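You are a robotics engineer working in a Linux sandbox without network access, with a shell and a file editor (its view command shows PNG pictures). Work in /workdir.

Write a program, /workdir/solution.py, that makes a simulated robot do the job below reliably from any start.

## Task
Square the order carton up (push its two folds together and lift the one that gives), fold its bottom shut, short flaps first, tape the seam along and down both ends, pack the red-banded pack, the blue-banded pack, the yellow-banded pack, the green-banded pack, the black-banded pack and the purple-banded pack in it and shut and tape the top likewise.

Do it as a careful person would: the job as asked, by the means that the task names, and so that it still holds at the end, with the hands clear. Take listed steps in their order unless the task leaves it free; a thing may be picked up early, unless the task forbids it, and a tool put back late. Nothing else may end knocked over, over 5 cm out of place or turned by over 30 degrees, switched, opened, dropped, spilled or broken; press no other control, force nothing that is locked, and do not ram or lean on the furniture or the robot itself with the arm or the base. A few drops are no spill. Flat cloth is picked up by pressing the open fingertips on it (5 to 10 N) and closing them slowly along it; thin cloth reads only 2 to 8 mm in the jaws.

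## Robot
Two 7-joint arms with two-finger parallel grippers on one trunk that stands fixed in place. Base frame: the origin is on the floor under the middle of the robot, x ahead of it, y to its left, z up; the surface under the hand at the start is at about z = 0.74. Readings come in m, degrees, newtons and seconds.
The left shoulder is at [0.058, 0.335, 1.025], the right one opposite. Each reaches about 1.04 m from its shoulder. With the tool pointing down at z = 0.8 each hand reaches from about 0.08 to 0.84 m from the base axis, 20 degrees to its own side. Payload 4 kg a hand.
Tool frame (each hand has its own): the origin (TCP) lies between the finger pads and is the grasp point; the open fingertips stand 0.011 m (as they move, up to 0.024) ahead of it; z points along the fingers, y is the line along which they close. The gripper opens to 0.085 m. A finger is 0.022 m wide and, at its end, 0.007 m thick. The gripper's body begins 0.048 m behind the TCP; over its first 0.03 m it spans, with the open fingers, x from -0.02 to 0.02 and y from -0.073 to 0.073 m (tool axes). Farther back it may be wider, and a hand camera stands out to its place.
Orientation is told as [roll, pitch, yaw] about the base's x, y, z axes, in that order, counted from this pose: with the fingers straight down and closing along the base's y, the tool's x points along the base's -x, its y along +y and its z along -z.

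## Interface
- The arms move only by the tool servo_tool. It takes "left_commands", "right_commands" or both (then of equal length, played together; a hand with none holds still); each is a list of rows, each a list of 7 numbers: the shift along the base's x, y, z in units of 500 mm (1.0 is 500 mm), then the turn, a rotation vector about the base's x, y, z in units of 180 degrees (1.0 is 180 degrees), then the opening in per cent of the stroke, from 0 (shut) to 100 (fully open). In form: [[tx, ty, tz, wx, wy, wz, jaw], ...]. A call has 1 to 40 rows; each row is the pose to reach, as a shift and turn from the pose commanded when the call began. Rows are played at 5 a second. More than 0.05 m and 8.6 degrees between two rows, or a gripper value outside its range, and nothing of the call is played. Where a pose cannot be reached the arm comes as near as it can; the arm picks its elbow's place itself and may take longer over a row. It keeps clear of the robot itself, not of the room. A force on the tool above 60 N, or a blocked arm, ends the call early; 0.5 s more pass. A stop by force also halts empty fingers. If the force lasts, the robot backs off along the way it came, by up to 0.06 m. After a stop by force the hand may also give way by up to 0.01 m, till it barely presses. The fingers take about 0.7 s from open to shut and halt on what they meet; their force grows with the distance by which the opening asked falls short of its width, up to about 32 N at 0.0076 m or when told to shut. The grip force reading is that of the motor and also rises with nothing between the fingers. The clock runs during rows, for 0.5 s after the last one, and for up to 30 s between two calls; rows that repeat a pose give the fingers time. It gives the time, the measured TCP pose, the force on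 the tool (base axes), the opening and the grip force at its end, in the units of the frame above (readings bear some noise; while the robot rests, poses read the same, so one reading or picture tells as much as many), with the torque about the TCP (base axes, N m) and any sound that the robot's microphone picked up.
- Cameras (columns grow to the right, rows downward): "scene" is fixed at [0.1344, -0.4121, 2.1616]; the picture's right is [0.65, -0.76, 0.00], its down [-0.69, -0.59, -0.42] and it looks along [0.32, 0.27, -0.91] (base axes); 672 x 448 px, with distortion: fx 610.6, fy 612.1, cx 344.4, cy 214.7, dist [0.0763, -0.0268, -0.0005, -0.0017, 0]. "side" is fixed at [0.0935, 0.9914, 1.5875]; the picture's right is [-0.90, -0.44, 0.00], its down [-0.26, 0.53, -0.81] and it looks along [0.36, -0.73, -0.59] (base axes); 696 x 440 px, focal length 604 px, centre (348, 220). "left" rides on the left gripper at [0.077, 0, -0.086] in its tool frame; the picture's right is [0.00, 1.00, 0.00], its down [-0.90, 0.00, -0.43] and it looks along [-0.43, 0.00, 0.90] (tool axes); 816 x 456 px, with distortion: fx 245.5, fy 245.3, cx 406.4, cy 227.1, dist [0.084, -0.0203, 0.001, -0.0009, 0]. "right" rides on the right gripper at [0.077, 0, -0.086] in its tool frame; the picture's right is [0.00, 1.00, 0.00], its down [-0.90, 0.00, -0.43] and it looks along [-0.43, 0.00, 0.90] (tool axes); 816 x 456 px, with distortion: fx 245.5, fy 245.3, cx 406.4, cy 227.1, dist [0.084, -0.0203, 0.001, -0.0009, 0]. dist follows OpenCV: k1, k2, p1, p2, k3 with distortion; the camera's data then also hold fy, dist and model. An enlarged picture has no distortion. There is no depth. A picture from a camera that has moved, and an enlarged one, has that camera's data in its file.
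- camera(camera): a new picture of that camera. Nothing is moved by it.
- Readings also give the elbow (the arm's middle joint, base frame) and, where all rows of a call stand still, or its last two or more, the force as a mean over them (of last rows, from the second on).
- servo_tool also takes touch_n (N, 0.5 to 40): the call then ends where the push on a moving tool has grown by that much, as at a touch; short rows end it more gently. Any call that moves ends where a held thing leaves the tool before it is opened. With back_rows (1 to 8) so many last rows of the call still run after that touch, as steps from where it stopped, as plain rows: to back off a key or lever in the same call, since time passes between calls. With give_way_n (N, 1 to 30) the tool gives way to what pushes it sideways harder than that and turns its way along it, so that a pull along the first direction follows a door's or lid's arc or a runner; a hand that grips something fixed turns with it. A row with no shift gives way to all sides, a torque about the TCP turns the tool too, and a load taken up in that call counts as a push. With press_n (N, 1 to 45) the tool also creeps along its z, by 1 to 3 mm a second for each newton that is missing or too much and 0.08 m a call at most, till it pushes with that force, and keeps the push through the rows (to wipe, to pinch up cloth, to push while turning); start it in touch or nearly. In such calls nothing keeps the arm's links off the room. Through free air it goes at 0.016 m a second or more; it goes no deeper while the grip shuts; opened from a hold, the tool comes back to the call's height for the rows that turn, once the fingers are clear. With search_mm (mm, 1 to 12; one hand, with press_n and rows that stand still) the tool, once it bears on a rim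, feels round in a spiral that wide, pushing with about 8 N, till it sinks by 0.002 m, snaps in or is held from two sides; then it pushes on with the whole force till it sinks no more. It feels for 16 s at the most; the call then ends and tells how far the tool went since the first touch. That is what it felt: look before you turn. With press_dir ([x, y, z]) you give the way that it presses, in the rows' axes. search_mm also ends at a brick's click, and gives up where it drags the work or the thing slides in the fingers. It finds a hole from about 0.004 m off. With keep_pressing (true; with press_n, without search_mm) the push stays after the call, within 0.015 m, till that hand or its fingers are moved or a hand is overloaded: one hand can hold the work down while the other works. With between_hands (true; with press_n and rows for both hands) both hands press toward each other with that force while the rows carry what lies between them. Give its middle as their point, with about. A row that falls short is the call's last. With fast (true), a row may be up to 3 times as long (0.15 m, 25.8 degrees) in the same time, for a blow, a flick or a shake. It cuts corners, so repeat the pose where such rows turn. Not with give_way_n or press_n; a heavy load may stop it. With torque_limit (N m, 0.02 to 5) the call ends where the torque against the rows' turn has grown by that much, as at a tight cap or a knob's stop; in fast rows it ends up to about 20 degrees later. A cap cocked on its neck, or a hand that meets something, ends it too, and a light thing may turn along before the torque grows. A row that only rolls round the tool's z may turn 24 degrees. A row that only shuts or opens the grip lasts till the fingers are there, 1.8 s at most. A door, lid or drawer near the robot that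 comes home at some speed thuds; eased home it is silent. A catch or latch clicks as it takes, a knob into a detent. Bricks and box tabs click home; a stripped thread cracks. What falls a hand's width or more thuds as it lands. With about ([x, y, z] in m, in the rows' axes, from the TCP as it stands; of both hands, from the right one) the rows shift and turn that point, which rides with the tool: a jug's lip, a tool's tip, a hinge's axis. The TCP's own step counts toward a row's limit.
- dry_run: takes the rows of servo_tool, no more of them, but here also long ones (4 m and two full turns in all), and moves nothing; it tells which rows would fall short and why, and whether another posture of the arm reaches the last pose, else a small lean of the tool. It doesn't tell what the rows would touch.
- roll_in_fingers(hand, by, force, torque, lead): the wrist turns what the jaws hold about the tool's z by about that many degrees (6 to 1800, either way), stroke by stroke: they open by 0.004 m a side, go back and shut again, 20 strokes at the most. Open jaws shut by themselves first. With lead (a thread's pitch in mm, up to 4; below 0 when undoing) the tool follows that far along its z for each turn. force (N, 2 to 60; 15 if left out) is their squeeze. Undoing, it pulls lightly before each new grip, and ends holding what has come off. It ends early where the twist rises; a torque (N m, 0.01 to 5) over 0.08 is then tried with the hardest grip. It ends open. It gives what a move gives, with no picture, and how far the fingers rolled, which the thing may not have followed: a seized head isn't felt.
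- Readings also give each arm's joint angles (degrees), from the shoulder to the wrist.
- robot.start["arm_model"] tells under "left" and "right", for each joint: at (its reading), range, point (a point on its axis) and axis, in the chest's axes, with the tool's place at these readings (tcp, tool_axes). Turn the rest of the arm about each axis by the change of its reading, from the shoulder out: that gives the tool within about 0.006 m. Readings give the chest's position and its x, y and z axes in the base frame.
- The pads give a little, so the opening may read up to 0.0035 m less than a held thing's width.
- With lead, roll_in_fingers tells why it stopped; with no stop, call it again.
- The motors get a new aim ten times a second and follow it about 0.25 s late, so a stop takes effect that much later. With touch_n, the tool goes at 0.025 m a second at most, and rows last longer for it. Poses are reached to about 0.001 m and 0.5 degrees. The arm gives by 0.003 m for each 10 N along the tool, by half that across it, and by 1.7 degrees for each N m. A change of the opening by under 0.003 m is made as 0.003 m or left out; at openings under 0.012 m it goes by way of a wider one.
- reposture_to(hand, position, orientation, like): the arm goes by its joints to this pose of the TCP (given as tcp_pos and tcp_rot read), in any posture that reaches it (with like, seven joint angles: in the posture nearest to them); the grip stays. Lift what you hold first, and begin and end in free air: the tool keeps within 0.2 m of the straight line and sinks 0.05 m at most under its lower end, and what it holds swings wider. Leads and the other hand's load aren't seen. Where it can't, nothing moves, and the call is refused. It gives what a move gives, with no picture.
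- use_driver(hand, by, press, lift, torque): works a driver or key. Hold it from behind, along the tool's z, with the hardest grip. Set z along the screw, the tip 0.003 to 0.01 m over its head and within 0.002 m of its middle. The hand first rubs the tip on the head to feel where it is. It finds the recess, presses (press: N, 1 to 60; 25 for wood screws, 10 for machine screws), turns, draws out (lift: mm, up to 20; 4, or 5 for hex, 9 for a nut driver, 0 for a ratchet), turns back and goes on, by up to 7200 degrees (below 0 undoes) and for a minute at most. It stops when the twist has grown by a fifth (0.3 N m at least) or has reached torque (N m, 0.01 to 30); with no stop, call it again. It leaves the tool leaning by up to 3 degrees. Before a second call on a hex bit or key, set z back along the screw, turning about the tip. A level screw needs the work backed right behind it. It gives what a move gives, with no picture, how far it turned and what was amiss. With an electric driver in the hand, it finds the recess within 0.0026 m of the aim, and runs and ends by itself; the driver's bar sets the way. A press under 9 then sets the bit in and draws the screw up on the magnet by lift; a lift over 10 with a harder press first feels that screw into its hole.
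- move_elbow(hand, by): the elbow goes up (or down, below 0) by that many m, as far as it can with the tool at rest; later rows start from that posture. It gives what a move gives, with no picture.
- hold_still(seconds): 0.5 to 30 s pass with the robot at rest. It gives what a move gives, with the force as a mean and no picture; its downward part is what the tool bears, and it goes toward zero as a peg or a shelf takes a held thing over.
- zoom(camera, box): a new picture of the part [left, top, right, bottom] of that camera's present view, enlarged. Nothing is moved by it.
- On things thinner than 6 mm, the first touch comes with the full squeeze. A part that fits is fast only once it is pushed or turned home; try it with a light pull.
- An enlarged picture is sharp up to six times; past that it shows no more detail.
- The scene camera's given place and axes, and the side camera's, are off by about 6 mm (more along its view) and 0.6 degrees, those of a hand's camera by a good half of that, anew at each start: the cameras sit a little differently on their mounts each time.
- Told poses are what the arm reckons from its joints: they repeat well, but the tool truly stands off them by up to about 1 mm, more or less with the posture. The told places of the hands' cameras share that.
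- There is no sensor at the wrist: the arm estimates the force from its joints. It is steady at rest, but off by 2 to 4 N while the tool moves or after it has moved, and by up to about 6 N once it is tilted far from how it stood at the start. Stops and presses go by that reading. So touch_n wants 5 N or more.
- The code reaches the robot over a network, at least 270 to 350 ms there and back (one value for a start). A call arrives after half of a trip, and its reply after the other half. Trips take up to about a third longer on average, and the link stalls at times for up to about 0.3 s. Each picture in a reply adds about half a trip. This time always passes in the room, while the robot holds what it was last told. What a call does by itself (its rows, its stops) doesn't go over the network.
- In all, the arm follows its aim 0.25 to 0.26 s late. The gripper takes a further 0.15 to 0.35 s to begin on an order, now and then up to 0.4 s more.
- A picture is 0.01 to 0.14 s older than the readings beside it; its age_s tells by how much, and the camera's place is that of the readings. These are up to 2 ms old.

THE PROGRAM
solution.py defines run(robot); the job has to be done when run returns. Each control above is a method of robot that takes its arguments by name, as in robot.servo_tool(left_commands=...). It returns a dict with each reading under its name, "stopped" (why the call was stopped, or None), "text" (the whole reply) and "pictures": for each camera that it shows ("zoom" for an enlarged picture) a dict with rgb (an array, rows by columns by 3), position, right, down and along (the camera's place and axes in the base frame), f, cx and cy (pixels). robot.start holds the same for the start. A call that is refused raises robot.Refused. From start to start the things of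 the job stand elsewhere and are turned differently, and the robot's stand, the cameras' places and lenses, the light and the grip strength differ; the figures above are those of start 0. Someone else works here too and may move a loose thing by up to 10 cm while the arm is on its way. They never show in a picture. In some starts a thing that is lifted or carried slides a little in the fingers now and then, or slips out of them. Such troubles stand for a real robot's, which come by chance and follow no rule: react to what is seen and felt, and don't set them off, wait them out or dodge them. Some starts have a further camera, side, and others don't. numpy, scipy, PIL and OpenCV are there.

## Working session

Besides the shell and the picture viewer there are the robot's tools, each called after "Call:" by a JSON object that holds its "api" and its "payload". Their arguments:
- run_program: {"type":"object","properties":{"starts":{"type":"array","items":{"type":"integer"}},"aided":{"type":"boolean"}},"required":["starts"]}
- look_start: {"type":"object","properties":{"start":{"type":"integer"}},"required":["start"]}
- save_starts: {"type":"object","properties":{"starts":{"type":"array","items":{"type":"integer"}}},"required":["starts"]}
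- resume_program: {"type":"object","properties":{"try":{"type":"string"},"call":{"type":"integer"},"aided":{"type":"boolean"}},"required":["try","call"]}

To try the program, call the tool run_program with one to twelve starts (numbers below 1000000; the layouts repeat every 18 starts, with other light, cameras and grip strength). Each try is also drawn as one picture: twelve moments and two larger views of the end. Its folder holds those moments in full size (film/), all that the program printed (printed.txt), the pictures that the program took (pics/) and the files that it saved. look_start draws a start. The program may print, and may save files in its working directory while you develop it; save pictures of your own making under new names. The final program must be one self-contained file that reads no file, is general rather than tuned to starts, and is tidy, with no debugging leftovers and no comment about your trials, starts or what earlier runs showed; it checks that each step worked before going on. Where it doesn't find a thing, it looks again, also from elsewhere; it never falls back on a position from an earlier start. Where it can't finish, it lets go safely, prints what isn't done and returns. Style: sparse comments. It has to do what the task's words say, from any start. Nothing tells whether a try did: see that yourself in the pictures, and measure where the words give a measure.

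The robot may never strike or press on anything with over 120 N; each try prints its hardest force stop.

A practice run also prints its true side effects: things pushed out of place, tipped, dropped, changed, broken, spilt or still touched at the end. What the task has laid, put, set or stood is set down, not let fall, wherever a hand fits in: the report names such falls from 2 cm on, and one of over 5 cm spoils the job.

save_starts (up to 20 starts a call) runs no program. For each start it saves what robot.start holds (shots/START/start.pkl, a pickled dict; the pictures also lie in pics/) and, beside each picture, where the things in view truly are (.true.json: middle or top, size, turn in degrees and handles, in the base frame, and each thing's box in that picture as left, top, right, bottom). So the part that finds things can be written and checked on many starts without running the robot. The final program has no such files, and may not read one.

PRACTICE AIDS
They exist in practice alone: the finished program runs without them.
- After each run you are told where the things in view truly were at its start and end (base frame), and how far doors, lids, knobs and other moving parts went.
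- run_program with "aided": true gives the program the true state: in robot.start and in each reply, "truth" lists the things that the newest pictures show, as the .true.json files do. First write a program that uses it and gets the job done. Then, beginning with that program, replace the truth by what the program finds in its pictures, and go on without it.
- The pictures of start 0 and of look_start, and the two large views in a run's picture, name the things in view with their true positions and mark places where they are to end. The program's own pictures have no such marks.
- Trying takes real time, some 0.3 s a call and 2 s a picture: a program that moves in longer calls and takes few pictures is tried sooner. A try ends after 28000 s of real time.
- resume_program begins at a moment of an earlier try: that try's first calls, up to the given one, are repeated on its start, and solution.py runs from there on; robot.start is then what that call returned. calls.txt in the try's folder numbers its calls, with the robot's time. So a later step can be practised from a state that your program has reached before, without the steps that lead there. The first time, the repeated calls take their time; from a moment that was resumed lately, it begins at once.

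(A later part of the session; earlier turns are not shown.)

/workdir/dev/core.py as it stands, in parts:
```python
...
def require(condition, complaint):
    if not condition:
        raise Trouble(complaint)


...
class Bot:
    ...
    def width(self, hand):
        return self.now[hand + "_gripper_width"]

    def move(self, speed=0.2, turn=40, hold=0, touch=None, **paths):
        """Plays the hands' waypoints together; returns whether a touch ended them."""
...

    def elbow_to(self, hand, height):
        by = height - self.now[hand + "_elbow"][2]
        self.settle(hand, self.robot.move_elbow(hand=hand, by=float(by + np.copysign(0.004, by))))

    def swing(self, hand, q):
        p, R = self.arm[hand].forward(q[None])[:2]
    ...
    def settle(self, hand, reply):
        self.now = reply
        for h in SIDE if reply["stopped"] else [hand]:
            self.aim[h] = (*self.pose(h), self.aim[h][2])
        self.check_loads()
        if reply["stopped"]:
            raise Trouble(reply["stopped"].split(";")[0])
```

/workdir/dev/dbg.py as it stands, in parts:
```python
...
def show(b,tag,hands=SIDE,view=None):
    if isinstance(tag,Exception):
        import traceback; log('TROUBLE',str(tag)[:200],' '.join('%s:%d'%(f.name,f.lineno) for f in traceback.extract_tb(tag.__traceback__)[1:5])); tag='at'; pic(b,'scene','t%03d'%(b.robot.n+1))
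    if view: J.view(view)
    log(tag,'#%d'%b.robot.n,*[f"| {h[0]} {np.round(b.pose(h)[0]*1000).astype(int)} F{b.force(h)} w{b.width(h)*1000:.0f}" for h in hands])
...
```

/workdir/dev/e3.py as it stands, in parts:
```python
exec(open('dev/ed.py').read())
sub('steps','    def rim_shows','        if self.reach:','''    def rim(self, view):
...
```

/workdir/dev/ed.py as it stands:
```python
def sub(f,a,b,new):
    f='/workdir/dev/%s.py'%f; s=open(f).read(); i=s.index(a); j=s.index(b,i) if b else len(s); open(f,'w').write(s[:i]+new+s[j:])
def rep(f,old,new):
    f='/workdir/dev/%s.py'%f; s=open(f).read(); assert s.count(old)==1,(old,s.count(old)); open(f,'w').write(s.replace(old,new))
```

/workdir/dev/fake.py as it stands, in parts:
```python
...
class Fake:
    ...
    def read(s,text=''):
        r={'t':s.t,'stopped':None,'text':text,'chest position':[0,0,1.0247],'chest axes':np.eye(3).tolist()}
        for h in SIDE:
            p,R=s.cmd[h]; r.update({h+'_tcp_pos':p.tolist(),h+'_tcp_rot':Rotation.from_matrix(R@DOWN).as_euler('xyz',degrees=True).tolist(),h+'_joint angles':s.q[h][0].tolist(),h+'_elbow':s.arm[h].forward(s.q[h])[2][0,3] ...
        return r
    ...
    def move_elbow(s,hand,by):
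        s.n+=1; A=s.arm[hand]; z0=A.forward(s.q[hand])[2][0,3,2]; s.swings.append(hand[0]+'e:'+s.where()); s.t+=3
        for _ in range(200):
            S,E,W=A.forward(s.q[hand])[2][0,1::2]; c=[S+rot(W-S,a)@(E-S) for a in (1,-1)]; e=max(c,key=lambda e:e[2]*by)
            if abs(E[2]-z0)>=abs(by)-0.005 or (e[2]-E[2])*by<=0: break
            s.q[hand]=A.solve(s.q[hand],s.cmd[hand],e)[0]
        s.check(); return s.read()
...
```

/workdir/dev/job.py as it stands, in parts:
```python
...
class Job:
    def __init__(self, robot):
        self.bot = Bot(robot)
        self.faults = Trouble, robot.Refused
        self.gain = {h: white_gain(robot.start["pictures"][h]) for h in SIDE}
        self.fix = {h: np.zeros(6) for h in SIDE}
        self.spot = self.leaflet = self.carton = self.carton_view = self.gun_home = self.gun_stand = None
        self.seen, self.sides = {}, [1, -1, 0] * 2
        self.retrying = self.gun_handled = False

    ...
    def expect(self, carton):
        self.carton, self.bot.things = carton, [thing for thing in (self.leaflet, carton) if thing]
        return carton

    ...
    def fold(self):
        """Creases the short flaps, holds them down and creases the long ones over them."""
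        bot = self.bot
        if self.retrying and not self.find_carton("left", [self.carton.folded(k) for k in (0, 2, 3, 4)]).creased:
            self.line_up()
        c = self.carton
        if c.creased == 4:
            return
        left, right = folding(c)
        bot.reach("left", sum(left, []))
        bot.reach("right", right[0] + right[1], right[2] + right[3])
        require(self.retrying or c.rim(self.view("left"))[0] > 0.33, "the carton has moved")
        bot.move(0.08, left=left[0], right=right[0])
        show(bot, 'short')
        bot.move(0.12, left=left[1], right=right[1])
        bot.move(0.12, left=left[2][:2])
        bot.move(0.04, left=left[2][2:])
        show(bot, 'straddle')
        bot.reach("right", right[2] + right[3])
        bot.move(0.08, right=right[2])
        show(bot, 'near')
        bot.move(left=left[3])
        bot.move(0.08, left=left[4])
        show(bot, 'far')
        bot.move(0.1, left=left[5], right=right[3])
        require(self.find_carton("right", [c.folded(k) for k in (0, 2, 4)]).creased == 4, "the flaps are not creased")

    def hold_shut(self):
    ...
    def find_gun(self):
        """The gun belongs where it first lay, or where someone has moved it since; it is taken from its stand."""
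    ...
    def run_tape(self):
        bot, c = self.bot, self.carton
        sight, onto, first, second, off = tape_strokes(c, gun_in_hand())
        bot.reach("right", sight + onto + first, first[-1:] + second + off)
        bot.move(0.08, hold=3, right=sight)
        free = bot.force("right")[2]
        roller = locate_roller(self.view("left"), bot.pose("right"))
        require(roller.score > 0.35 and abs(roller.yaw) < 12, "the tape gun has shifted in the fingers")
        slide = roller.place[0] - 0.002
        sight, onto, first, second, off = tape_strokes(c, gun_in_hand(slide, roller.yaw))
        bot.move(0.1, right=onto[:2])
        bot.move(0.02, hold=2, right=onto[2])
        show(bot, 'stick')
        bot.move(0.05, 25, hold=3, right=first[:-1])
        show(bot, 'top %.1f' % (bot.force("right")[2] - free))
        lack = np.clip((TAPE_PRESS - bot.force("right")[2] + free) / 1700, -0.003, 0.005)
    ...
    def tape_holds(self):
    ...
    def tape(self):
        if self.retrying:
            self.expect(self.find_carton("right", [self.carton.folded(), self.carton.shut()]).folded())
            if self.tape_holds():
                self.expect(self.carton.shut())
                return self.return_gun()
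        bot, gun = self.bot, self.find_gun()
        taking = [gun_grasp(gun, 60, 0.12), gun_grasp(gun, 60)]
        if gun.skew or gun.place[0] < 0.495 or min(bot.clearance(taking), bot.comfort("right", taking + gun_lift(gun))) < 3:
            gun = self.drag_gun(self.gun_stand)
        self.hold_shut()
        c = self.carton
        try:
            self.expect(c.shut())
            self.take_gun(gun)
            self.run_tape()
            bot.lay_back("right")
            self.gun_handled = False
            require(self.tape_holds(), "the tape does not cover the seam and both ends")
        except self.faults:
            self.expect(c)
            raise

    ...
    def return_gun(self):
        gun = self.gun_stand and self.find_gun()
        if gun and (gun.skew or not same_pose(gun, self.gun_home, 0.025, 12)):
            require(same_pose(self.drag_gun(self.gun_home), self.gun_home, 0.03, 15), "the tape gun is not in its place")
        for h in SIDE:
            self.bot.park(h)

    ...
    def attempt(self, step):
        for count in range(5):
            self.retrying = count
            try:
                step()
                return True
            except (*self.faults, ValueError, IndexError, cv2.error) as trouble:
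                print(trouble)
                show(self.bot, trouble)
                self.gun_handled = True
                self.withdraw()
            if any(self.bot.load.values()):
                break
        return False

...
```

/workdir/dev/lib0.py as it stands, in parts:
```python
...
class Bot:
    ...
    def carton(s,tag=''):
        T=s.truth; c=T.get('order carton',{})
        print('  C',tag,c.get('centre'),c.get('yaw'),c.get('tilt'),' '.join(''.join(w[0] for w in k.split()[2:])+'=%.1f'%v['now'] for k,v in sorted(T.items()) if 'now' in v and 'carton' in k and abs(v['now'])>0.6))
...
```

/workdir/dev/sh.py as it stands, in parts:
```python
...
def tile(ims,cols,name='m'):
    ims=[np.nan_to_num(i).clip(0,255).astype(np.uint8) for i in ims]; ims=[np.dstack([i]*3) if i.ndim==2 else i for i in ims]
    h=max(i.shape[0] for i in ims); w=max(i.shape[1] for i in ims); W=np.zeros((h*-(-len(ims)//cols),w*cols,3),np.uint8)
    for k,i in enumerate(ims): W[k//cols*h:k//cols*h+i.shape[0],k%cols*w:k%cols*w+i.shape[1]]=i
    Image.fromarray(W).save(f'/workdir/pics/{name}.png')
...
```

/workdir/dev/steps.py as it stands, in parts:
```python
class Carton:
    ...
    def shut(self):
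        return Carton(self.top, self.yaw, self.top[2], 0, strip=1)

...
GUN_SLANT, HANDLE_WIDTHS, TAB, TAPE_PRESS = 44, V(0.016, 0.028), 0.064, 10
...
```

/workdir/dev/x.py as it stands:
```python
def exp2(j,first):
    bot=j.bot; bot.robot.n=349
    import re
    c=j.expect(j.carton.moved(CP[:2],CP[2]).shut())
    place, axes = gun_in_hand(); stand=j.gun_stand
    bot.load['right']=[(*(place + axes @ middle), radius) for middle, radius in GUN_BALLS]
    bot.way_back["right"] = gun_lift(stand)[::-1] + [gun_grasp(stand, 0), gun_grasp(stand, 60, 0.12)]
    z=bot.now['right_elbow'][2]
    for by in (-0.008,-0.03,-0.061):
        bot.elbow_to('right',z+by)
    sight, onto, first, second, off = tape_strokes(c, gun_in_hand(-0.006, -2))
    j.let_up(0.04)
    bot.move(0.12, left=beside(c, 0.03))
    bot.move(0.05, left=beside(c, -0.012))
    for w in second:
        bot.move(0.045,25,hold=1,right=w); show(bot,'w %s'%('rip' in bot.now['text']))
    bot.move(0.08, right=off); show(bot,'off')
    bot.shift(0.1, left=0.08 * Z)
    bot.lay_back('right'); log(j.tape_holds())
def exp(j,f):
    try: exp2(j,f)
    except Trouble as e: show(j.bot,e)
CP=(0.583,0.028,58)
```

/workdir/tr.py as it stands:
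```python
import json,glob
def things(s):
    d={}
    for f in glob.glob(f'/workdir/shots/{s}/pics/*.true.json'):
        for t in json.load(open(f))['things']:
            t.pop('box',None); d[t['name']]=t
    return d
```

```bash
cd /workdir; : > dev/x.py; python3 - <<'E'
exec(open('dev/ed.py').read())
rep('core','''    def elbow_to(self, hand, height):
''','''    def elbow_to(self, hand, height):
        """A long way down begins with a short step, which keeps the elbow on its side."""
        if height < self.now[hand + "_elbow"][2] - 0.03:
            self.settle(hand, self.robot.move_elbow(hand=hand, by=-0.015))
''')
rep('job','''        show(bot, 'far')
        bot.move(0.08, right=off)
''','''        show(bot, 'far')
        self.rolled = bot.width("right") < HANDLE_WIDTHS[1]
        bot.move(0.08, right=off)
''')
rep('job','self.retrying = self.gun_handled = False','self.retrying = self.gun_handled = self.rolled = False')
rep('job','''            if self.tape_holds():
                self.expect(self.carton.shut())
                return self.return_gun()
        bot, gun = self.bot, self.find_gun()
''','''            if self.rolled and self.tape_holds():
                self.expect(self.carton.shut())
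                return self.return_gun()
        self.rolled = False
        bot, gun = self.bot, self.find_gun()
''')
rep('job','require(self.tape_holds(), "the tape does','require(self.rolled and self.tape_holds(), "the tape does')
rep('job','abs(roller.yaw) < 12','abs(roller.yaw) < 9')
rep('job','for count in range(5):','for count in range(6):')
E
python3 - <<'E'
exec(open('/workdir/dev/sh.py').read())
ims=[]
for f in sorted(glob.glob('/workdir/runs/075_start227/v*.png'))[:1]+['/workdir/runs/074_start229/v378.png','/workdir/runs/074_start227/v379.png']:
    im=np.array(Image.open(f).convert('RGB'))[70:250,318:498]; im=cv2.resize(im,None,fx=2,fy=2,interpolation=cv2.INTER_CUBIC); ims.append(255*(im/255)**0.7)
tile(ims,3)
E
```

```text
(no output)
```

View /workdir/pics/m.png

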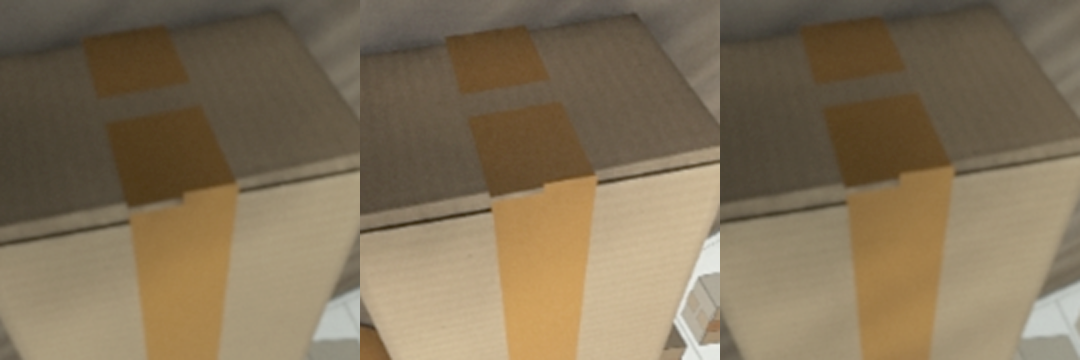

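```bash
cd /workdir && ./mkf && cp solution.py dev/final_076.py && ./mk2 -
```

```text
 1683 10746 83788 solution.py
```

Call:
{"api": "run_program", "payload": {"starts": [214,215,216,217,219,220,221,223,224,225,228,230], "aided": true}}

```text
start 214: the program ran to its end; ended at 1268 s after 417 calls; force stops 0; side effects: none; picture: runs/076_start214/film.png
truly, at the start (base frame, m): order carton middle [0.57, 0.048, 0.742], turned -93.0 degrees; red-banded pack middle [0.395, 0.338, 0.765], turned -2.0 degrees; order carton inside top [0.508, 0.051, 0.833], turned -93.0 degrees; blue-banded pack middle [0.488, 0.274, 0.765], turned 1.0 degrees; yellow-banded pack middle [0.574, 0.301, 0.765], turned -4.0 degrees; green-banded pack middle [0.757, 0.289, 0.765], turned -27.0 degrees; black-banded pack middle [0.472, -0.446, 0.765], turned 101.0 degrees; purple-banded pack middle [0.733, -0.492, 0.765], turned 85.0 degrees; order carton back wall middle [0.562, -0.132, 0.752], turned to 178.0 degrees (shut 90.0, open 0.0); order carton back bottom flap middle [0.448, -0.127, 0.752], turned to 0.0 degrees (shut 90.0, open 0.0); red tape gun middle [0.58, -0.316, 0.769], turned 1.0 degrees; order carton back top flap middle [0.675, -0.137, 0.752], turned to 0.0 degrees (shut 90.0, open 0.0); order carton left bottom flap middle [0.461, 0.073, 0.749], turned to 0.0 degrees (shut 90.0, open 0.0); order carton left wall middle [0.571, 0.068, 0.749], turned to 2.0 degrees (shut 90.0, open 0.0); order carton front bottom flap middle [0.456, 0.053, 0.742], turned to 0.0 degrees (shut 90.0, open 0.0); order carton left top flap middle [0.681, 0.063, 0.749], turned to 0.0 degrees (shut 90.0, open 0.0)
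truly, at the end (base frame, m): order carton middle [0.536, -0.051, 0.81], turned 147.0 degrees; red-banded pack middle [0.638, 0.07, 0.772], turned -123.0 degrees; order carton inside top [0.586, 0.026, 0.748], turned 147.0 degrees; blue-banded pack middle [0.565, -0.039, 0.772], turned 57.0 degrees; yellow-banded pack middle [0.604, 0.015, 0.772], turned 57.0 degrees; green-banded pack middle [0.512, 0.074, 0.772], turned -32.0 degrees; black-banded pack middle [0.654, -0.019, 0.816], turned 149.0 degrees; purple-banded pack middle [0.582, 0.029, 0.821], turned 147.0 degrees; order carton right top flap middle [0.528, 0.065, 0.874], turned to 90.0 degrees (shut 90.0, open 0.0); red tape gun middle [0.604, -0.328, 0.769], turned -1.0 degrees; order carton right wall middle [0.489, 0.089, 0.81], turned to 87.9 degrees (shut 90.0, open 0.0); order carton back top flap middle [0.606, 0.068, 0.878], turned to 90.2 degrees (shut 90.0, open 0.0); order carton front top flap middle [0.561, -0.013, 0.878], turned to 90.2 degrees (shut 90.0, open 0.0); order carton back wall middle [0.631, 0.106, 0.81], turned to 92.1 degrees (shut 90.0, open 0.0); order carton left top flap middle [0.638, -0.01, 0.874], turned to 90.0 degrees (shut 90.0, open 0.0)
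truly, parts that move: order carton back wall turns from 90 (shut) to 0 (open) degrees: 178 at the start, 45 to 178 on the way, 92.1 at the end; order carton back bottom flap turns from 90 (shut) to 0 (open) degrees: 0 at the start, -0.5 to 90.3 on the way, 90 at the end; order carton back top flap turns from 90 (shut) to 0 (open) degrees: 0 at the start, 0 to 90.3 on the way, 90.2 at the end; order carton left bottom flap turns from 90 (shut) to 0 (open) degrees: 0 at the start, -0.1 to 98.8 on the way, 89.7 at the end; order carton left wall turns from 90 (shut) to 0 (open) degrees: 2 at the start, 2 to 135 on the way, 87.9 at the end; order carton front bottom flap turns from 90 (shut) to 0 (open) degrees: 0 at the start, -1.1 to 90.4 on the way, 90 at the end; order carton left top flap turns from 90 (shut) to 0 (open) degrees: 0 at the start, 0 to 101.8 on the way, 90 at the end; order carton front top flap turns from 90 (shut) to 0 (open) degrees: 0 at the start, 0 to 90.3 on the way, 90.2 at the end
18@413 troubles 1

start 215: the program ran to its end; ended at 1215 s after 397 calls; force stops 0; side effects: none; picture: runs/076_start215/film.png
truly, at the start (base frame, m): order carton middle [0.626, 0.047, 0.742], turned -100.0 degrees; red-banded pack middle [0.502, 0.359, 0.765], turned -5.0 degrees; order carton inside top [0.565, 0.058, 0.833], turned -100.0 degrees; blue-banded pack middle [0.592, 0.326, 0.765], turned 0.0 degrees; yellow-banded pack middle [0.68, 0.302, 0.765], turned -1.0 degrees; green-banded pack middle [0.802, 0.348, 0.765], turned 5.0 degrees; black-banded pack middle [0.566, -0.477, 0.765], turned 105.0 degrees; purple-banded pack middle [0.76, -0.479, 0.765], turned 102.0 degrees; yellow hose plug middle [0.485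, 0.682, 0.748], turned -180.0 degrees; order carton back bottom flap middle [0.482, -0.109, 0.752], turned to 0.0 degrees (shut 90.0, open 0.0); order carton back wall middle [0.594, -0.13, 0.752], turned to 178.0 degrees (shut 90.0, open 0.0); green hose plug middle [0.525, 0.617, 0.748], turned -180.0 degrees; red hose plug middle [0.565, 0.672, 0.748], turned -180.0 degrees; red tape gun middle [0.655, -0.329, 0.769], turned 7.0 degrees; order carton back top flap middle [0.706, -0.151, 0.752], turned to 0.0 degrees (shut 90.0, open 0.0); white hose plug middle [0.605, 0.612, 0.748], turned -180.0 degrees
truly, at the end (base frame, m): order carton middle [0.533, -0.054, 0.81], turned 147.0 degrees; red-banded pack middle [0.629, 0.07, 0.772], turned -123.0 degrees; order carton inside top [0.583, 0.023, 0.748], turned 147.0 degrees; blue-banded pack middle [0.558, -0.039, 0.772], turned 57.0 degrees; yellow-banded pack middle [0.596, 0.012, 0.772], turned 58.0 degrees; green-banded pack middle [0.506, 0.066, 0.812], turned -30.0 degrees; black-banded pack middle [0.649, -0.022, 0.817], turned 146.0 degrees; purple-banded pack middle [0.579, 0.022, 0.821], turned -33.0 degrees; order carton right top flap middle [0.525, 0.062, 0.874], turned to 89.9 degrees (shut 90.0, open 0.0); order carton right wall middle [0.486, 0.085, 0.81], turned to 87.9 degrees (shut 90.0, open 0.0); order carton back top flap middle [0.603, 0.065, 0.878], turned to 90.2 degrees (shut 90.0, open 0.0); red tape gun middle [0.657, -0.329, 0.769], turned 6.0 degrees; order carton front top flap middle [0.558, -0.016, 0.878], turned to 90.2 degrees (shut 90.0, open 0.0); order carton back wall middle [0.627, 0.103, 0.81], turned to 92.1 degrees (shut 90.0, open 0.0); order carton left top flap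 middle [0.635, -0.013, 0.874], turned to 89.9 degrees (shut 90.0, open 0.0)
truly, parts that move: order carton back bottom flap turns from 90 (shut) to 0 (open) degrees: 0 at the start, 0 to 90.3 on the way, 90 at the end; order carton back wall turns from 90 (shut) to 0 (open) degrees: 178 at the start, 45 to 178 on the way, 92.1 at the end; order carton back top flap turns from 90 (shut) to 0 (open) degrees: 0 at the start, 0 to 90.3 on the way, 90.2 at the end; order carton left bottom flap turns from 90 (shut) to 0 (open) degrees: 0 at the start, 0 to 99.8 on the way, 89.7 at the end; order carton front bottom flap turns from 90 (shut) to 0 (open) degrees: 0 at the start, -0.3 to 90.4 on the way, 90 at the end; order carton left wall turns from 90 (shut) to 0 (open) degrees: 2 at the start, 2 to 135 on the way, 87.9 at the end; order carton front top flap turns from 90 (shut) to 0 (open) degrees: 0 at the start, -1.2 to 90.3 on the way, 90.2 at the end; order carton left top flap turns from 90 (shut) to 0 (open) degrees: 0 at the start, 0 to 101.6 on the way, 89.9 at the end
18@391 troubles 1

start 216: the program ran to its end; ended at 1369 s after 508 calls; force stops 0; side effects: none; picture: runs/076_start216/film.png
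truly, at the start (base frame, m): order carton middle [0.595, 0.02, 0.742], turned -90.0 degrees; red-banded pack middle [0.457, 0.276, 0.765], turned 0.0 degrees; order carton inside top [0.533, 0.02, 0.833], turned -90.0 degrees; blue-banded pack middle [0.542, 0.276, 0.765], turned 0.0 degrees; yellow-banded pack middle [0.627, 0.276, 0.765], turned 0.0 degrees; green-banded pack middle [0.712, 0.276, 0.765], turned 0.0 degrees; black-banded pack middle [0.514, -0.51, 0.765], turned 90.0 degrees; purple-banded pack middle [0.724, -0.51, 0.765], turned 90.0 degrees; order carton left bottom flap middle [0.485, 0.04, 0.749], turned to 0.0 degrees (shut 90.0, open 0.0); order carton left wall middle [0.595, 0.04, 0.749], turned to 2.0 degrees (shut 90.0, open 0.0); order carton back bottom flap middle [0.481, -0.16, 0.752], turned to 0.0 degrees (shut 90.0, open 0.0); order carton front bottom flap middle [0.481, 0.02, 0.742], turned to 0.0 degrees (shut 90.0, open 0.0); order carton back wall middle [0.595, -0.16, 0.752], turned to 178.0 degrees (shut 90.0, open 0.0); order carton left top flap middle [0.705, 0.04, 0.749], turned to 0.0 degrees (shut 90.0, open 0.0); order carton front top flap middle [0.709, 0.02, 0.742], turned to 0.0 degrees (shut 90.0, open 0.0); red tape gun middle [0.594, -0.375, 0.769], turned 0.0 degrees
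truly, at the end (base frame, m): order carton middle [0.536, -0.051, 0.81], turned 147.0 degrees; red-banded pack middle [0.631, 0.075, 0.772], turned -123.0 degrees; order carton inside top [0.586, 0.026, 0.748], turned 147.0 degrees; blue-banded pack middle [0.559, -0.034, 0.772], turned 57.0 degrees; yellow-banded pack middle [0.596, 0.02, 0.772], turned 58.0 degrees; green-banded pack middle [0.511, 0.071, 0.816], turned -32.0 degrees; black-banded pack middle [0.653, -0.019, 0.815], turned 149.0 degrees; purple-banded pack middle [0.585, 0.027, 0.821], turned 146.0 degrees; order carton right top flap middle [0.529, 0.065, 0.874], turned to 90.0 degrees (shut 90.0, open 0.0); order carton right wall middle [0.49, 0.089, 0.81], turned to 87.9 degrees (shut 90.0, open 0.0); order carton back top flap middle [0.606, 0.068, 0.878], turned to 90.3 degrees (shut 90.0, open 0.0); green hose plug middle [0.475, 0.567, 0.748], turned -180.0 degrees; order carton front top flap middle [0.561, -0.012, 0.878], turned to 90.3 degrees (shut 90.0, open 0.0); order carton back wall middle [0.631, 0.107, 0.81], turned to 92.1 degrees (shut 90.0, open 0.0); white hose plug middle [0.555, 0.562, 0.748], turned -180.0 degrees; yellow hose plug middle [0.435, 0.632, 0.748], turned -180.0 degrees
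truly, parts that move: order carton left bottom flap turns from 90 (shut) to 0 (open) degrees: 0 at the start, 0 to 99.2 on the way, 89.8 at the end; order carton left wall turns from 90 (shut) to 0 (open) degrees: 2 at the start, 2 to 135 on the way, 87.9 at the end; order carton back bottom flap turns from 90 (shut) to 0 (open) degrees: 0 at the start, 0 to 90.3 on the way, 90 at the end; order carton front bottom flap turns from 90 (shut) to 0 (open) degrees: 0 at the start, 0 to 90.4 on the way, 90 at the end; order carton back wall turns from 90 (shut) to 0 (open) degrees: 178 at the start, 45 to 178 on the way, 92.1 at the end; order carton left top flap turns from 90 (shut) to 0 (open) degrees: 0 at the start, 0 to 100.6 on the way, 90 at the end; order carton front top flap turns from 90 (shut) to 0 (open) degrees: 0 at the start, -0.7 to 90.3 on the way, 90.3 at the end; order carton back top flap turns from 90 (shut) to 0 (open) degrees: 0 at the start, 0 to 90.3 on the way, 90.3 at the end
GAVE UP tape the top
17@321 troubles 6

start 217: the program ran to its end; ended at 1184 s after 401 calls; force stops 0; side effects: none; picture: runs/076_start217/film.png
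truly, at the start (base frame, m): order carton middle [0.495, 0.07, 0.742], turned -90.0 degrees; red-banded pack middle [0.357, 0.326, 0.765], turned 0.0 degrees; order carton inside top [0.433, 0.07, 0.833], turned -90.0 degrees; blue-banded pack middle [0.442, 0.326, 0.765], turned 0.0 degrees; yellow-banded pack middle [0.527, 0.326, 0.765], turned 0.0 degrees; green-banded pack middle [0.612, 0.326, 0.765], turned 0.0 degrees; black-banded pack middle [0.415, -0.46, 0.765], turned 90.0 degrees; purple-banded pack middle [0.625, -0.46, 0.765], turned 90.0 degrees; order carton back wall middle [0.495, -0.11, 0.752], turned to 178.0 degrees (shut 90.0, open 0.0); order carton back bottom flap middle [0.381, -0.11, 0.752], turned to 0.0 degrees (shut 90.0, open 0.0); order carton left wall middle [0.495, 0.09, 0.749], turned to 2.0 degrees (shut 90.0, open 0.0); order carton left bottom flap middle [0.385, 0.09, 0.749], turned to 0.0 degrees (shut 90.0, open 0.0); order carton back top flap middle [0.609, -0.11, 0.752], turned to 0.0 degrees (shut 90.0, open 0.0); red tape gun middle [0.494, -0.324, 0.769], turned 0.0 degrees; order carton left top flap middle [0.605, 0.09, 0.749], turned to 0.0 degrees (shut 90.0, open 0.0); order carton front bottom flap middle [0.381, 0.07, 0.742], turned to 0.0 degrees (shut 90.0, open 0.0)
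truly, at the end (base frame, m): order carton middle [0.508, -0.014, 0.81], turned 154.0 degrees; red-banded pack middle [0.592, 0.12, 0.772], turned -116.0 degrees; order carton inside top [0.549, 0.069, 0.748], turned 154.0 degrees; blue-banded pack middle [0.532, 0.004, 0.772], turned 64.0 degrees; yellow-banded pack middle [0.565, 0.059, 0.772], turned 66.0 degrees; green-banded pack middle [0.47, 0.105, 0.811], turned -24.0 degrees; black-banded pack middle [0.62, 0.031, 0.816], turned 156.0 degrees; purple-banded pack middle [0.549, 0.068, 0.821], turned 155.0 degrees; red tape gun middle [0.494, -0.321, 0.769], turned 1.0 degrees; order carton right top flap middle [0.488, 0.1, 0.874], turned to 89.9 degrees (shut 90.0, open 0.0); order carton back top flap middle [0.566, 0.112, 0.878], turned to 90.2 degrees (shut 90.0, open 0.0); order carton right wall middle [0.447, 0.119, 0.81], turned to 88.6 degrees (shut 90.0, open 0.0); order carton back wall middle [0.586, 0.153, 0.81], turned to 91.4 degrees (shut 90.0, open 0.0); order carton front top flap middle [0.529, 0.027, 0.878], turned to 90.2 degrees (shut 90.0, open 0.0); order carton left top flap middle [0.606, 0.039, 0.874], turned to 89.9 degrees (shut 90.0, open 0.0); white hose plug middle [0.455, 0.612, 0.748], turned -180.0 degrees
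truly, parts that move: order carton back wall turns from 90 (shut) to 0 (open) degrees: 178 at the start, 45 to 178 on the way, 91.4 at the end; order carton back bottom flap turns from 90 (shut) to 0 (open) degrees: 0 at the start, 0 to 90.3 on the way, 90 at the end; order carton left wall turns from 90 (shut) to 0 (open) degrees: 2 at the start, 2 to 135 on the way, 88.6 at the end; order carton left bottom flap turns from 90 (shut) to 0 (open) degrees: 0 at the start, -0.3 to 100.6 on the way, 89.7 at the end; order carton back top flap turns from 90 (shut) to 0 (open) degrees: 0 at the start, 0 to 90.3 on the way, 90.2 at the end; order carton left top flap turns from 90 (shut) to 0 (open) degrees: 0 at the start, 0 to 101.7 on the way, 89.9 at the end; order carton front bottom flap turns from 90 (shut) to 0 (open) degrees: 0 at the start, 0 to 90.5 on the way, 90 at the end; order carton front top flap turns from 90 (shut) to 0 (open) degrees: 0 at the start, -0.1 to 90.4 on the way, 90.2 at the end
18@385 troubles 0

start 219: the program ran to its end; ended at 1134 s after 379 calls; force stops 0; side effects: none; picture: runs/076_start219/film.png
truly, at the start (base frame, m): order carton middle [0.66, 0.044, 0.742], turned -112.0 degrees; red-banded pack middle [0.507, 0.276, 0.765], turned 0.0 degrees; order carton inside top [0.603, 0.067, 0.833], turned -112.0 degrees; blue-banded pack middle [0.596, 0.293, 0.765], turned -1.0 degrees; yellow-banded pack middle [0.677, 0.276, 0.765], turned 0.0 degrees; green-banded pack middle [0.765, 0.276, 0.765], turned -6.0 degrees; black-banded pack middle [0.576, -0.552, 0.765], turned 87.0 degrees; purple-banded pack middle [0.851, -0.538, 0.765], turned 72.0 degrees; order carton back wall middle [0.592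, -0.123, 0.752], turned to 178.0 degrees (shut 90.0, open 0.0); order carton back bottom flap middle [0.486, -0.079, 0.752], turned to 0.0 degrees (shut 90.0, open 0.0); order carton back top flap middle [0.697, -0.166, 0.752], turned to 0.0 degrees (shut 90.0, open 0.0); red tape gun middle [0.634, -0.358, 0.769], turned -9.0 degrees; order carton front bottom flap middle [0.555, 0.087, 0.742], turned to 0.0 degrees (shut 90.0, open 0.0); order carton left bottom flap middle [0.566, 0.104, 0.749], turned to 0.0 degrees (shut 90.0, open 0.0); order carton left wall middle [0.668, 0.062, 0.749], turned to 2.0 degrees (shut 90.0, open 0.0); order carton front top flap middle [0.765, 0.0, 0.742], turned to 0.0 degrees (shut 90.0, open 0.0)
truly, at the end (base frame, m): order carton middle [0.539, -0.049, 0.81], turned 147.0 degrees; red-banded pack middle [0.636, 0.076, 0.772], turned -123.0 degrees; order carton inside top [0.589, 0.029, 0.748], turned 147.0 degrees; blue-banded pack middle [0.565, -0.034, 0.772], turned 58.0 degrees; yellow-banded pack middle [0.604, 0.019, 0.772], turned 58.0 degrees; green-banded pack middle [0.516, 0.074, 0.812], turned -30.0 degrees; black-banded pack middle [0.658, -0.014, 0.816], turned 149.0 degrees; purple-banded pack middle [0.589, 0.029, 0.821], turned 148.0 degrees; order carton right top flap middle [0.532, 0.066, 0.874], turned to 89.9 degrees (shut 90.0, open 0.0); order carton right wall middle [0.493, 0.09, 0.81], turned to 89.0 degrees (shut 90.0, open 0.0); order carton back top flap middle [0.611, 0.069, 0.878], turned to 90.2 degrees (shut 90.0, open 0.0); red tape gun middle [0.635, -0.358, 0.769], turned -9.0 degrees; order carton back wall middle [0.636, 0.108, 0.81], turned to 91.0 degrees (shut 90.0, open 0.0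); order carton front top flap middle [0.564, -0.01, 0.878], turned to 90.2 degrees (shut 90.0, open 0.0); white hose plug middle [0.605, 0.562, 0.748], turned -180.0 degrees; order carton left top flap middle [0.643, -0.006, 0.874], turned to 89.9 degrees (shut 90.0, open 0.0)
truly, parts that move: order carton back wall turns from 90 (shut) to 0 (open) degrees: 178 at the start, 45 to 178 on the way, 91 at the end; order carton back bottom flap turns from 90 (shut) to 0 (open) degrees: 0 at the start, 0 to 90.3 on the way, 90 at the end; order carton back top flap turns from 90 (shut) to 0 (open) degrees: 0 at the start, -0.1 to 90.3 on the way, 90.2 at the end; order carton front bottom flap turns from 90 (shut) to 0 (open) degrees: 0 at the start, 0 to 90.6 on the way, 90 at the end; order carton left bottom flap turns from 90 (shut) to 0 (open) degrees: 0 at the start, 0 to 101.4 on the way, 89.7 at the end; order carton left wall turns from 90 (shut) to 0 (open) degrees: 2 at the start, 2 to 135 on the way, 89 at the end; order carton front top flap turns from 90 (shut) to 0 (open) degrees: 0 at the start, 0 to 90.4 on the way, 90.2 at the end; order carton right wall turns from 90 (shut) to 0 (open) degrees: 2 at the start, 2 to 135 on the way, 89 at the end
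18@375 troubles 0

start 220: the program ran to its end; ended at 1133 s after 375 calls; force stops 0; side effects: none; picture: runs/076_start220/film.png
truly, at the start (base frame, m): order carton middle [0.628, 0.198, 0.742], turned -75.0 degrees; red-banded pack middle [0.446, 0.386, 0.765], turned 7.0 degrees; order carton inside top [0.568, 0.183, 0.833], turned -75.0 degrees; blue-banded pack middle [0.542, 0.426, 0.765], turned 0.0 degrees; yellow-banded pack middle [0.627, 0.426, 0.765], turned 0.0 degrees; green-banded pack middle [0.755, 0.436, 0.765], turned -1.0 degrees; black-banded pack middle [0.536, -0.395, 0.765], turned 92.0 degrees; purple-banded pack middle [0.777, -0.364, 0.765], turned 95.0 degrees; order carton back bottom flap middle [0.563, -0.004, 0.752], turned to 0.0 degrees (shut 90.0, open 0.0); order carton right bottom flap middle [0.572, -0.023, 0.745], turned to -0.0 degrees (shut 90.0, open 0.0); order carton left bottom flap middle [0.517, 0.19, 0.749], turned to 0.0 degrees (shut 90.0, open 0.0); order carton left wall middle [0.623, 0.218, 0.749], turned to 2.0 degrees (shut 90.0, open 0.0); order carton front bottom flap middle [0.518, 0.17, 0.742], turned to 0.0 degrees (shut 90.0, open 0.0); order carton left top flap middle [0.729, 0.245, 0.749], turned to 0.0 degrees (shut 90.0, open 0.0); order carton back wall middle [0.673, 0.024, 0.752], turned to 178.0 degrees (shut 90.0, open 0.0); order carton front top flap middle [0.738, 0.227, 0.742], turned to 0.0 degrees (shut 90.0, open 0.0)
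truly, at the end (base frame, m): order carton middle [0.538, -0.051, 0.81], turned 147.0 degrees; red-banded pack middle [0.632, 0.075, 0.772], turned -123.0 degrees; order carton inside top [0.587, 0.026, 0.748], turned 147.0 degrees; blue-banded pack middle [0.561, -0.035, 0.772], turned 57.0 degrees; yellow-banded pack middle [0.598, 0.017, 0.772], turned 58.0 degrees; green-banded pack middle [0.513, 0.073, 0.815], turned -30.0 degrees; black-banded pack middle [0.652, -0.012, 0.816], turned 144.0 degrees; purple-banded pack middle [0.586, 0.027, 0.821], turned 148.0 degrees; order carton right top flap middle [0.529, 0.065, 0.874], turned to 89.9 degrees (shut 90.0, open 0.0); order carton front top flap middle [0.562, -0.013, 0.878], turned to 90.2 degrees (shut 90.0, open 0.0); order carton right wall middle [0.49, 0.088, 0.81], turned to 87.9 degrees (shut 90.0, open 0.0); order carton back top flap middle [0.607, 0.068, 0.878], turned to 90.2 degrees (shut 90.0, open 0.0); red tape gun middle [0.632, -0.215, 0.769], turned -4.0 degrees; order carton left top flap middle [0.639, -0.009, 0.874], turned to 89.9 degrees (shut 90.0, open 0.0); order carton back wall middle [0.631, 0.107, 0.81], turned to 92.1 degrees (shut 90.0, open 0.0); order carton left wall middle [0.679, -0.032, 0.81], turned to 87.9 degrees (shut 90.0, open 0.0)
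truly, parts that move: order carton back bottom flap turns from 90 (shut) to 0 (open) degrees: 0 at the start, 0 to 90.3 on the way, 90 at the end; order carton right bottom flap turns from 90 (shut) to 0 (open) degrees: -0 at the start, -0 to 101.5 on the way, 89.7 at the end; order carton left bottom flap turns from 90 (shut) to 0 (open) degrees: 0 at the start, -0.1 to 99.5 on the way, 89.7 at the end; order carton left wall turns from 90 (shut) to 0 (open) degrees: 2 at the start, 2 to 135 on the way, 87.9 at the end; order carton front bottom flap turns from 90 (shut) to 0 (open) degrees: 0 at the start, 0 to 90.4 on the way, 90 at the end; order carton left top flap turns from 90 (shut) to 0 (open) degrees: 0 at the start, 0 to 101.3 on the way, 89.9 at the end; order carton back wall turns from 90 (shut) to 0 (open) degrees: 178 at the start, 45 to 178 on the way, 92.1 at the end; order carton front top flap turns from 90 (shut) to 0 (open) degrees: 0 at the start, -0.9 to 90.3 on the way, 90.2 at the end
18@371 troubles 0

start 221: the program ran to its end; ended at 1367 s after 438 calls; force stops 0; side effects: none; picture: runs/076_start221/film.png
truly, at the start (base frame, m): order carton middle [0.606, 0.177, 0.742], turned -85.0 degrees; red-banded pack middle [0.5, 0.457, 0.765], turned 6.0 degrees; order carton inside top [0.544, 0.172, 0.833], turned -85.0 degrees; blue-banded pack middle [0.593, 0.459, 0.765], turned 1.0 degrees; yellow-banded pack middle [0.677, 0.426, 0.765], turned 0.0 degrees; green-banded pack middle [0.762, 0.426, 0.765], turned 0.0 degrees; black-banded pack middle [0.545, -0.368, 0.765], turned 91.0 degrees; purple-banded pack middle [0.746, -0.413, 0.765], turned 74.0 degrees; order carton back bottom flap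 middle [0.509, -0.012, 0.752], turned to 0.0 degrees (shut 90.0, open 0.0); order carton back wall middle [0.622, -0.002, 0.752], turned to 178.0 degrees (shut 90.0, open 0.0); order carton front bottom flap middle [0.492, 0.167, 0.742], turned to 0.0 degrees (shut 90.0, open 0.0); order carton left bottom flap middle [0.495, 0.187, 0.749], turned to 0.0 degrees (shut 90.0, open 0.0); order carton back top flap middle [0.735, 0.008, 0.752], turned to 0.0 degrees (shut 90.0, open 0.0); order carton left wall middle [0.604, 0.197, 0.749], turned to 2.0 degrees (shut 90.0, open 0.0); red tape gun middle [0.714, -0.227, 0.769], turned -2.0 degrees; order carton front top flap middle [0.719, 0.187, 0.742], turned to 0.0 degrees (shut 90.0, open 0.0)
truly, at the end (base frame, m): order carton middle [0.529, -0.035, 0.899], turned -40.0 degrees; red-banded pack middle [0.5, 0.457, 0.765], turned 6.0 degrees; order carton inside top [0.589, 0.035, 0.961], turned -40.0 degrees; blue-banded pack middle [0.593, 0.459, 0.765], turned 1.0 degrees; yellow-banded pack middle [0.677, 0.426, 0.765], turned 0.0 degrees; green-banded pack middle [0.762, 0.426, 0.765], turned 0.0 degrees; black-banded pack middle [0.545, -0.368, 0.765], turned 91.0 degrees; purple-banded pack middle [0.746, -0.413, 0.765], turned 74.0 degrees; order carton left wall middle [0.505, 0.105, 0.899], turned to 88.2 degrees (shut 90.0, open 0.0); order carton left bottom flap middle [0.539, 0.075, 0.963], turned to 89.9 degrees (shut 90.0, open 0.0); order carton front bottom flap middle [0.559, 0.0, 0.967], turned to 90.2 degrees (shut 90.0, open 0.0); order carton back bottom flap middle [0.623, 0.067, 0.967], turned to 90.2 degrees (shut 90.0, open 0.0); order carton right bottom flap middle [0.642, -0.009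, 0.963], turned to 89.9 degrees (shut 90.0, open 0.0); order carton left top flap middle [0.505, 0.105, 0.789], turned to -0.0 degrees (shut 90.0, open 0.0); order carton back wall middle [0.652, 0.101, 0.899], turned to 91.8 degrees (shut 90.0, open 0.0); order carton front top flap middle [0.53, -0.035, 0.785], turned to 1.1 degrees (shut 90.0, open 0.0)
truly, parts that move: order carton back bottom flap turns from 90 (shut) to 0 (open) degrees: 0 at the start, 0 to 90.3 on the way, 90.2 at the end; order carton back wall turns from 90 (shut) to 0 (open) degrees: 178 at the start, 45 to 178 on the way, 91.8 at the end; order carton front bottom flap turns from 90 (shut) to 0 (open) degrees: 0 at the start, 0 to 90.4 on the way, 90.2 at the end; order carton left bottom flap turns from 90 (shut) to 0 (open) degrees: 0 at the start, -0.3 to 101 on the way, 89.9 at the end; order carton back top flap turns from 90 (shut) to 0 (open) degrees: 0 at the start, 0 to 3.1 on the way, 0.5 at the end; order carton left wall turns from 90 (shut) to 0 (open) degrees: 2 at the start, 2 to 135 on the way, 88.2 at the end; order carton front top flap turns from 90 (shut) to 0 (open) degrees: 0 at the start, -0.7 to 1.3 on the way, 1.1 at the end; order carton left top flap turns from 90 (shut) to 0 (open) degrees: 0 at the start, 0 to 0 on the way, -0 at the end
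GAVE UP tape the bottom
5@91 troubles 6

start 223: the program ran to its end; ended at 1192 s after 411 calls; force stops 0; side effects: none; picture: runs/076_start223/film.png
truly, at the start (base frame, m): order carton middle [0.676, 0.188, 0.742], turned -105.0 degrees; red-banded pack middle [0.548, 0.456, 0.765], turned 10.0 degrees; order carton inside top [0.616, 0.205, 0.833], turned -105.0 degrees; blue-banded pack middle [0.642, 0.426, 0.765], turned 0.0 degrees; yellow-banded pack middle [0.724, 0.465, 0.765], turned 1.0 degrees; green-banded pack middle [0.823, 0.462, 0.765], turned -1.0 degrees; black-banded pack middle [0.601, -0.37, 0.765], turned 96.0 degrees; purple-banded pack middle [0.896, -0.379, 0.765], turned 58.0 degrees; order carton left bottom flap middle [0.575, 0.236, 0.749], turned to 0.0 degrees (shut 90.0, open 0.0); order carton front bottom flap middle [0.566, 0.218, 0.742], turned to 0.0 degrees (shut 90.0, open 0.0); order carton right bottom flap middle [0.518, 0.024, 0.745], turned to -0.0 degrees (shut 90.0, open 0.0); order carton back bottom flap middle [0.519, 0.044, 0.752], turned to 0.0 degrees (shut 90.0, open 0.0); order carton left wall middle [0.681, 0.208, 0.749], turned to 2.0 degrees (shut 90.0, open 0.0); order carton right wall middle [0.624, -0.005, 0.745], turned to 2.0 degrees (shut 90.0, open 0.0); order carton back wall middle [0.629, 0.015, 0.752], turned to 178.0 degrees (shut 90.0, open 0.0); order carton back top flap middle [0.739, -0.015, 0.752], turned to 0.0 degrees (shut 90.0, open 0.0)
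truly, at the end (base frame, m): order carton middle [0.556, -0.051, 0.81], turned 148.0 degrees; red-banded pack middle [0.65, 0.076, 0.772], turned 59.0 degrees; blue-banded pack middle [0.582, -0.036, 0.772], turned 57.0 degrees; yellow-banded pack middle [0.617, 0.017, 0.772], turned 59.0 degrees; green-banded pack middle [0.53, 0.069, 0.815], turned -30.0 degrees; black-banded pack middle [0.671, -0.018, 0.816], turned 144.0 degrees; purple-banded pack middle [0.604, 0.026, 0.821], turned 148.0 degrees; order carton right top flap middle [0.548, 0.063, 0.874], turned to 89.9 degrees (shut 90.0, open 0.0); order carton front top flap middle [0.58, -0.012, 0.878], turned to 90.2 degrees (shut 90.0, open 0.0); order carton right wall middle [0.509, 0.087, 0.81], turned to 89.2 degrees (shut 90.0, open 0.0); order carton back top flap middle [0.627, 0.067, 0.878], turned to 90.2 degrees (shut 90.0, open 0.0); order carton left top flap middle [0.66, -0.008, 0.874], turned to 89.9 degrees (shut 90.0, open 0.0); order carton back wall middle [0.651, 0.106, 0.81], turned to 90.8 degrees (shut 90.0, open 0.0); order carton front bottom flap middle [0.58, -0.012, 0.742], turned to 90.0 degrees (shut 90.0, open 0.0)
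truly, parts that move: order carton left bottom flap turns from 90 (shut) to 0 (open) degrees: 0 at the start, -0.4 to 99.1 on the way, 89.7 at the end; order carton front bottom flap turns from 90 (shut) to 0 (open) degrees: 0 at the start, 0 to 90.6 on the way, 90 at the end; order carton right bottom flap turns from 90 (shut) to 0 (open) degrees: -0 at the start, -0 to 100.2 on the way, 89.7 at the end; order carton back bottom flap turns from 90 (shut) to 0 (open) degrees: 0 at the start, 0 to 90.3 on the way, 90 at the end; order carton left wall turns from 90 (shut) to 0 (open) degrees: 2 at the start, 2 to 135 on the way, 89.2 at the end; order carton right wall turns from 90 (shut) to 0 (open) degrees: 2 at the start, 2 to 135 on the way, 89.2 at the end; order carton back wall turns from 90 (shut) to 0 (open) degrees: 178 at the start, 45 to 178 on the way, 90.8 at the end; order carton back top flap turns from 90 (shut) to 0 (open) degrees: 0 at the start, 0 to 90.3 on the way, 90.2 at the end
18@407 troubles 0

start 224: the program ran to its end; ended at 1234 s after 417 calls; force stops 0; side effects: none; picture: runs/076_start224/film.png
truly, at the start (base frame, m): order carton middle [0.567, 0.004, 0.742], turned -66.0 degrees; red-banded pack middle [0.455, 0.28, 0.765], turned 2.0 degrees; order carton inside top [0.51, -0.021, 0.833], turned -66.0 degrees; blue-banded pack middle [0.542, 0.276, 0.765], turned 0.0 degrees; yellow-banded pack middle [0.63, 0.32, 0.765], turned 1.0 degrees; green-banded pack middle [0.771, 0.157, 0.765], turned -16.0 degrees; black-banded pack middle [0.517, -0.532, 0.765], turned 109.0 degrees; purple-banded pack middle [0.746, -0.553, 0.765], turned 113.0 degrees; order carton back bottom flap middle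 [0.535, -0.206, 0.752], turned to 0.0 degrees (shut 90.0, open 0.0); order carton left bottom flap middle [0.458, -0.021, 0.749], turned to 0.0 degrees (shut 90.0, open 0.0); order carton left wall middle [0.559, 0.022, 0.749], turned to 2.0 degrees (shut 90.0, open 0.0); order carton front bottom flap middle [0.463, -0.041, 0.742], turned to 0.0 degrees (shut 90.0, open 0.0); order carton back wall middle [0.639, -0.161, 0.752], turned to 178.0 degrees (shut 90.0, open 0.0); red tape gun middle [0.61, -0.349, 0.769], turned -2.0 degrees; order carton left top flap middle [0.66, 0.066, 0.749], turned to 0.0 degrees (shut 90.0, open 0.0); order carton front top flap middle [0.672, 0.05, 0.742], turned to 0.0 degrees (shut 90.0, open 0.0)
truly, at the end (base frame, m): order carton middle [0.54, -0.048, 0.81], turned 148.0 degrees; red-banded pack middle [0.635, 0.078, 0.772], turned -122.0 degrees; order carton inside top [0.589, 0.029, 0.748], turned 148.0 degrees; blue-banded pack middle [0.563, -0.032, 0.772], turned 58.0 degrees; yellow-banded pack middle [0.602, 0.021, 0.772], turned 58.0 degrees; green-banded pack middle [0.515, 0.076, 0.814], turned 149.0 degrees; black-banded pack middle [0.659, -0.012, 0.815], turned 148.0 degrees; purple-banded pack middle [0.588, 0.031, 0.821], turned 147.0 degrees; order carton right top flap middle [0.531, 0.067, 0.874], turned to 89.9 degrees (shut 90.0, open 0.0); order carton right wall middle [0.492, 0.09, 0.81], turned to 88.3 degrees (shut 90.0, open 0.0); red tape gun middle [0.609, -0.365, 0.769], turned -7.0 degrees; order carton back top flap middle [0.609, 0.071, 0.878], turned to 90.2 degrees (shut 90.0, open 0.0); green hose plug middle [0.475, 0.567, 0.748], turned -180.0 degrees; order carton back wall middle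 [0.633, 0.11, 0.81], turned to 91.7 degrees (shut 90.0, open 0.0); order carton front top flap middle [0.564, -0.01, 0.878], turned to 90.2 degrees (shut 90.0, open 0.0); white hose plug middle [0.555, 0.562, 0.748], turned -180.0 degrees
truly, parts that move: order carton back bottom flap turns from 90 (shut) to 0 (open) degrees: 0 at the start, 0 to 90.3 on the way, 90 at the end; order carton left bottom flap turns from 90 (shut) to 0 (open) degrees: 0 at the start, -0.1 to 99.4 on the way, 89.7 at the end; order carton left wall turns from 90 (shut) to 0 (open) degrees: 2 at the start, 2 to 135 on the way, 88.3 at the end; order carton front bottom flap turns from 90 (shut) to 0 (open) degrees: 0 at the start, -0.1 to 90.4 on the way, 90 at the end; order carton back wall turns from 90 (shut) to 0 (open) degrees: 178 at the start, 45 to 178 on the way, 91.7 at the end; order carton left top flap turns from 90 (shut) to 0 (open) degrees: 0 at the start, 0 to 100.8 on the way, 89.9 at the end; order carton front top flap turns from 90 (shut) to 0 (open) degrees: 0 at the start, -0.5 to 90.4 on the way, 90.2 at the end; order carton back top flap turns from 90 (shut) to 0 (open) degrees: 0 at the start, -0.3 to 90.3 on the way, 90.2 at the end
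18@413 troubles 1

start 225: the program ran to its end; ended at 1155 s after 390 calls; force stops 0; side effects: none; picture: runs/076_start225/film.png
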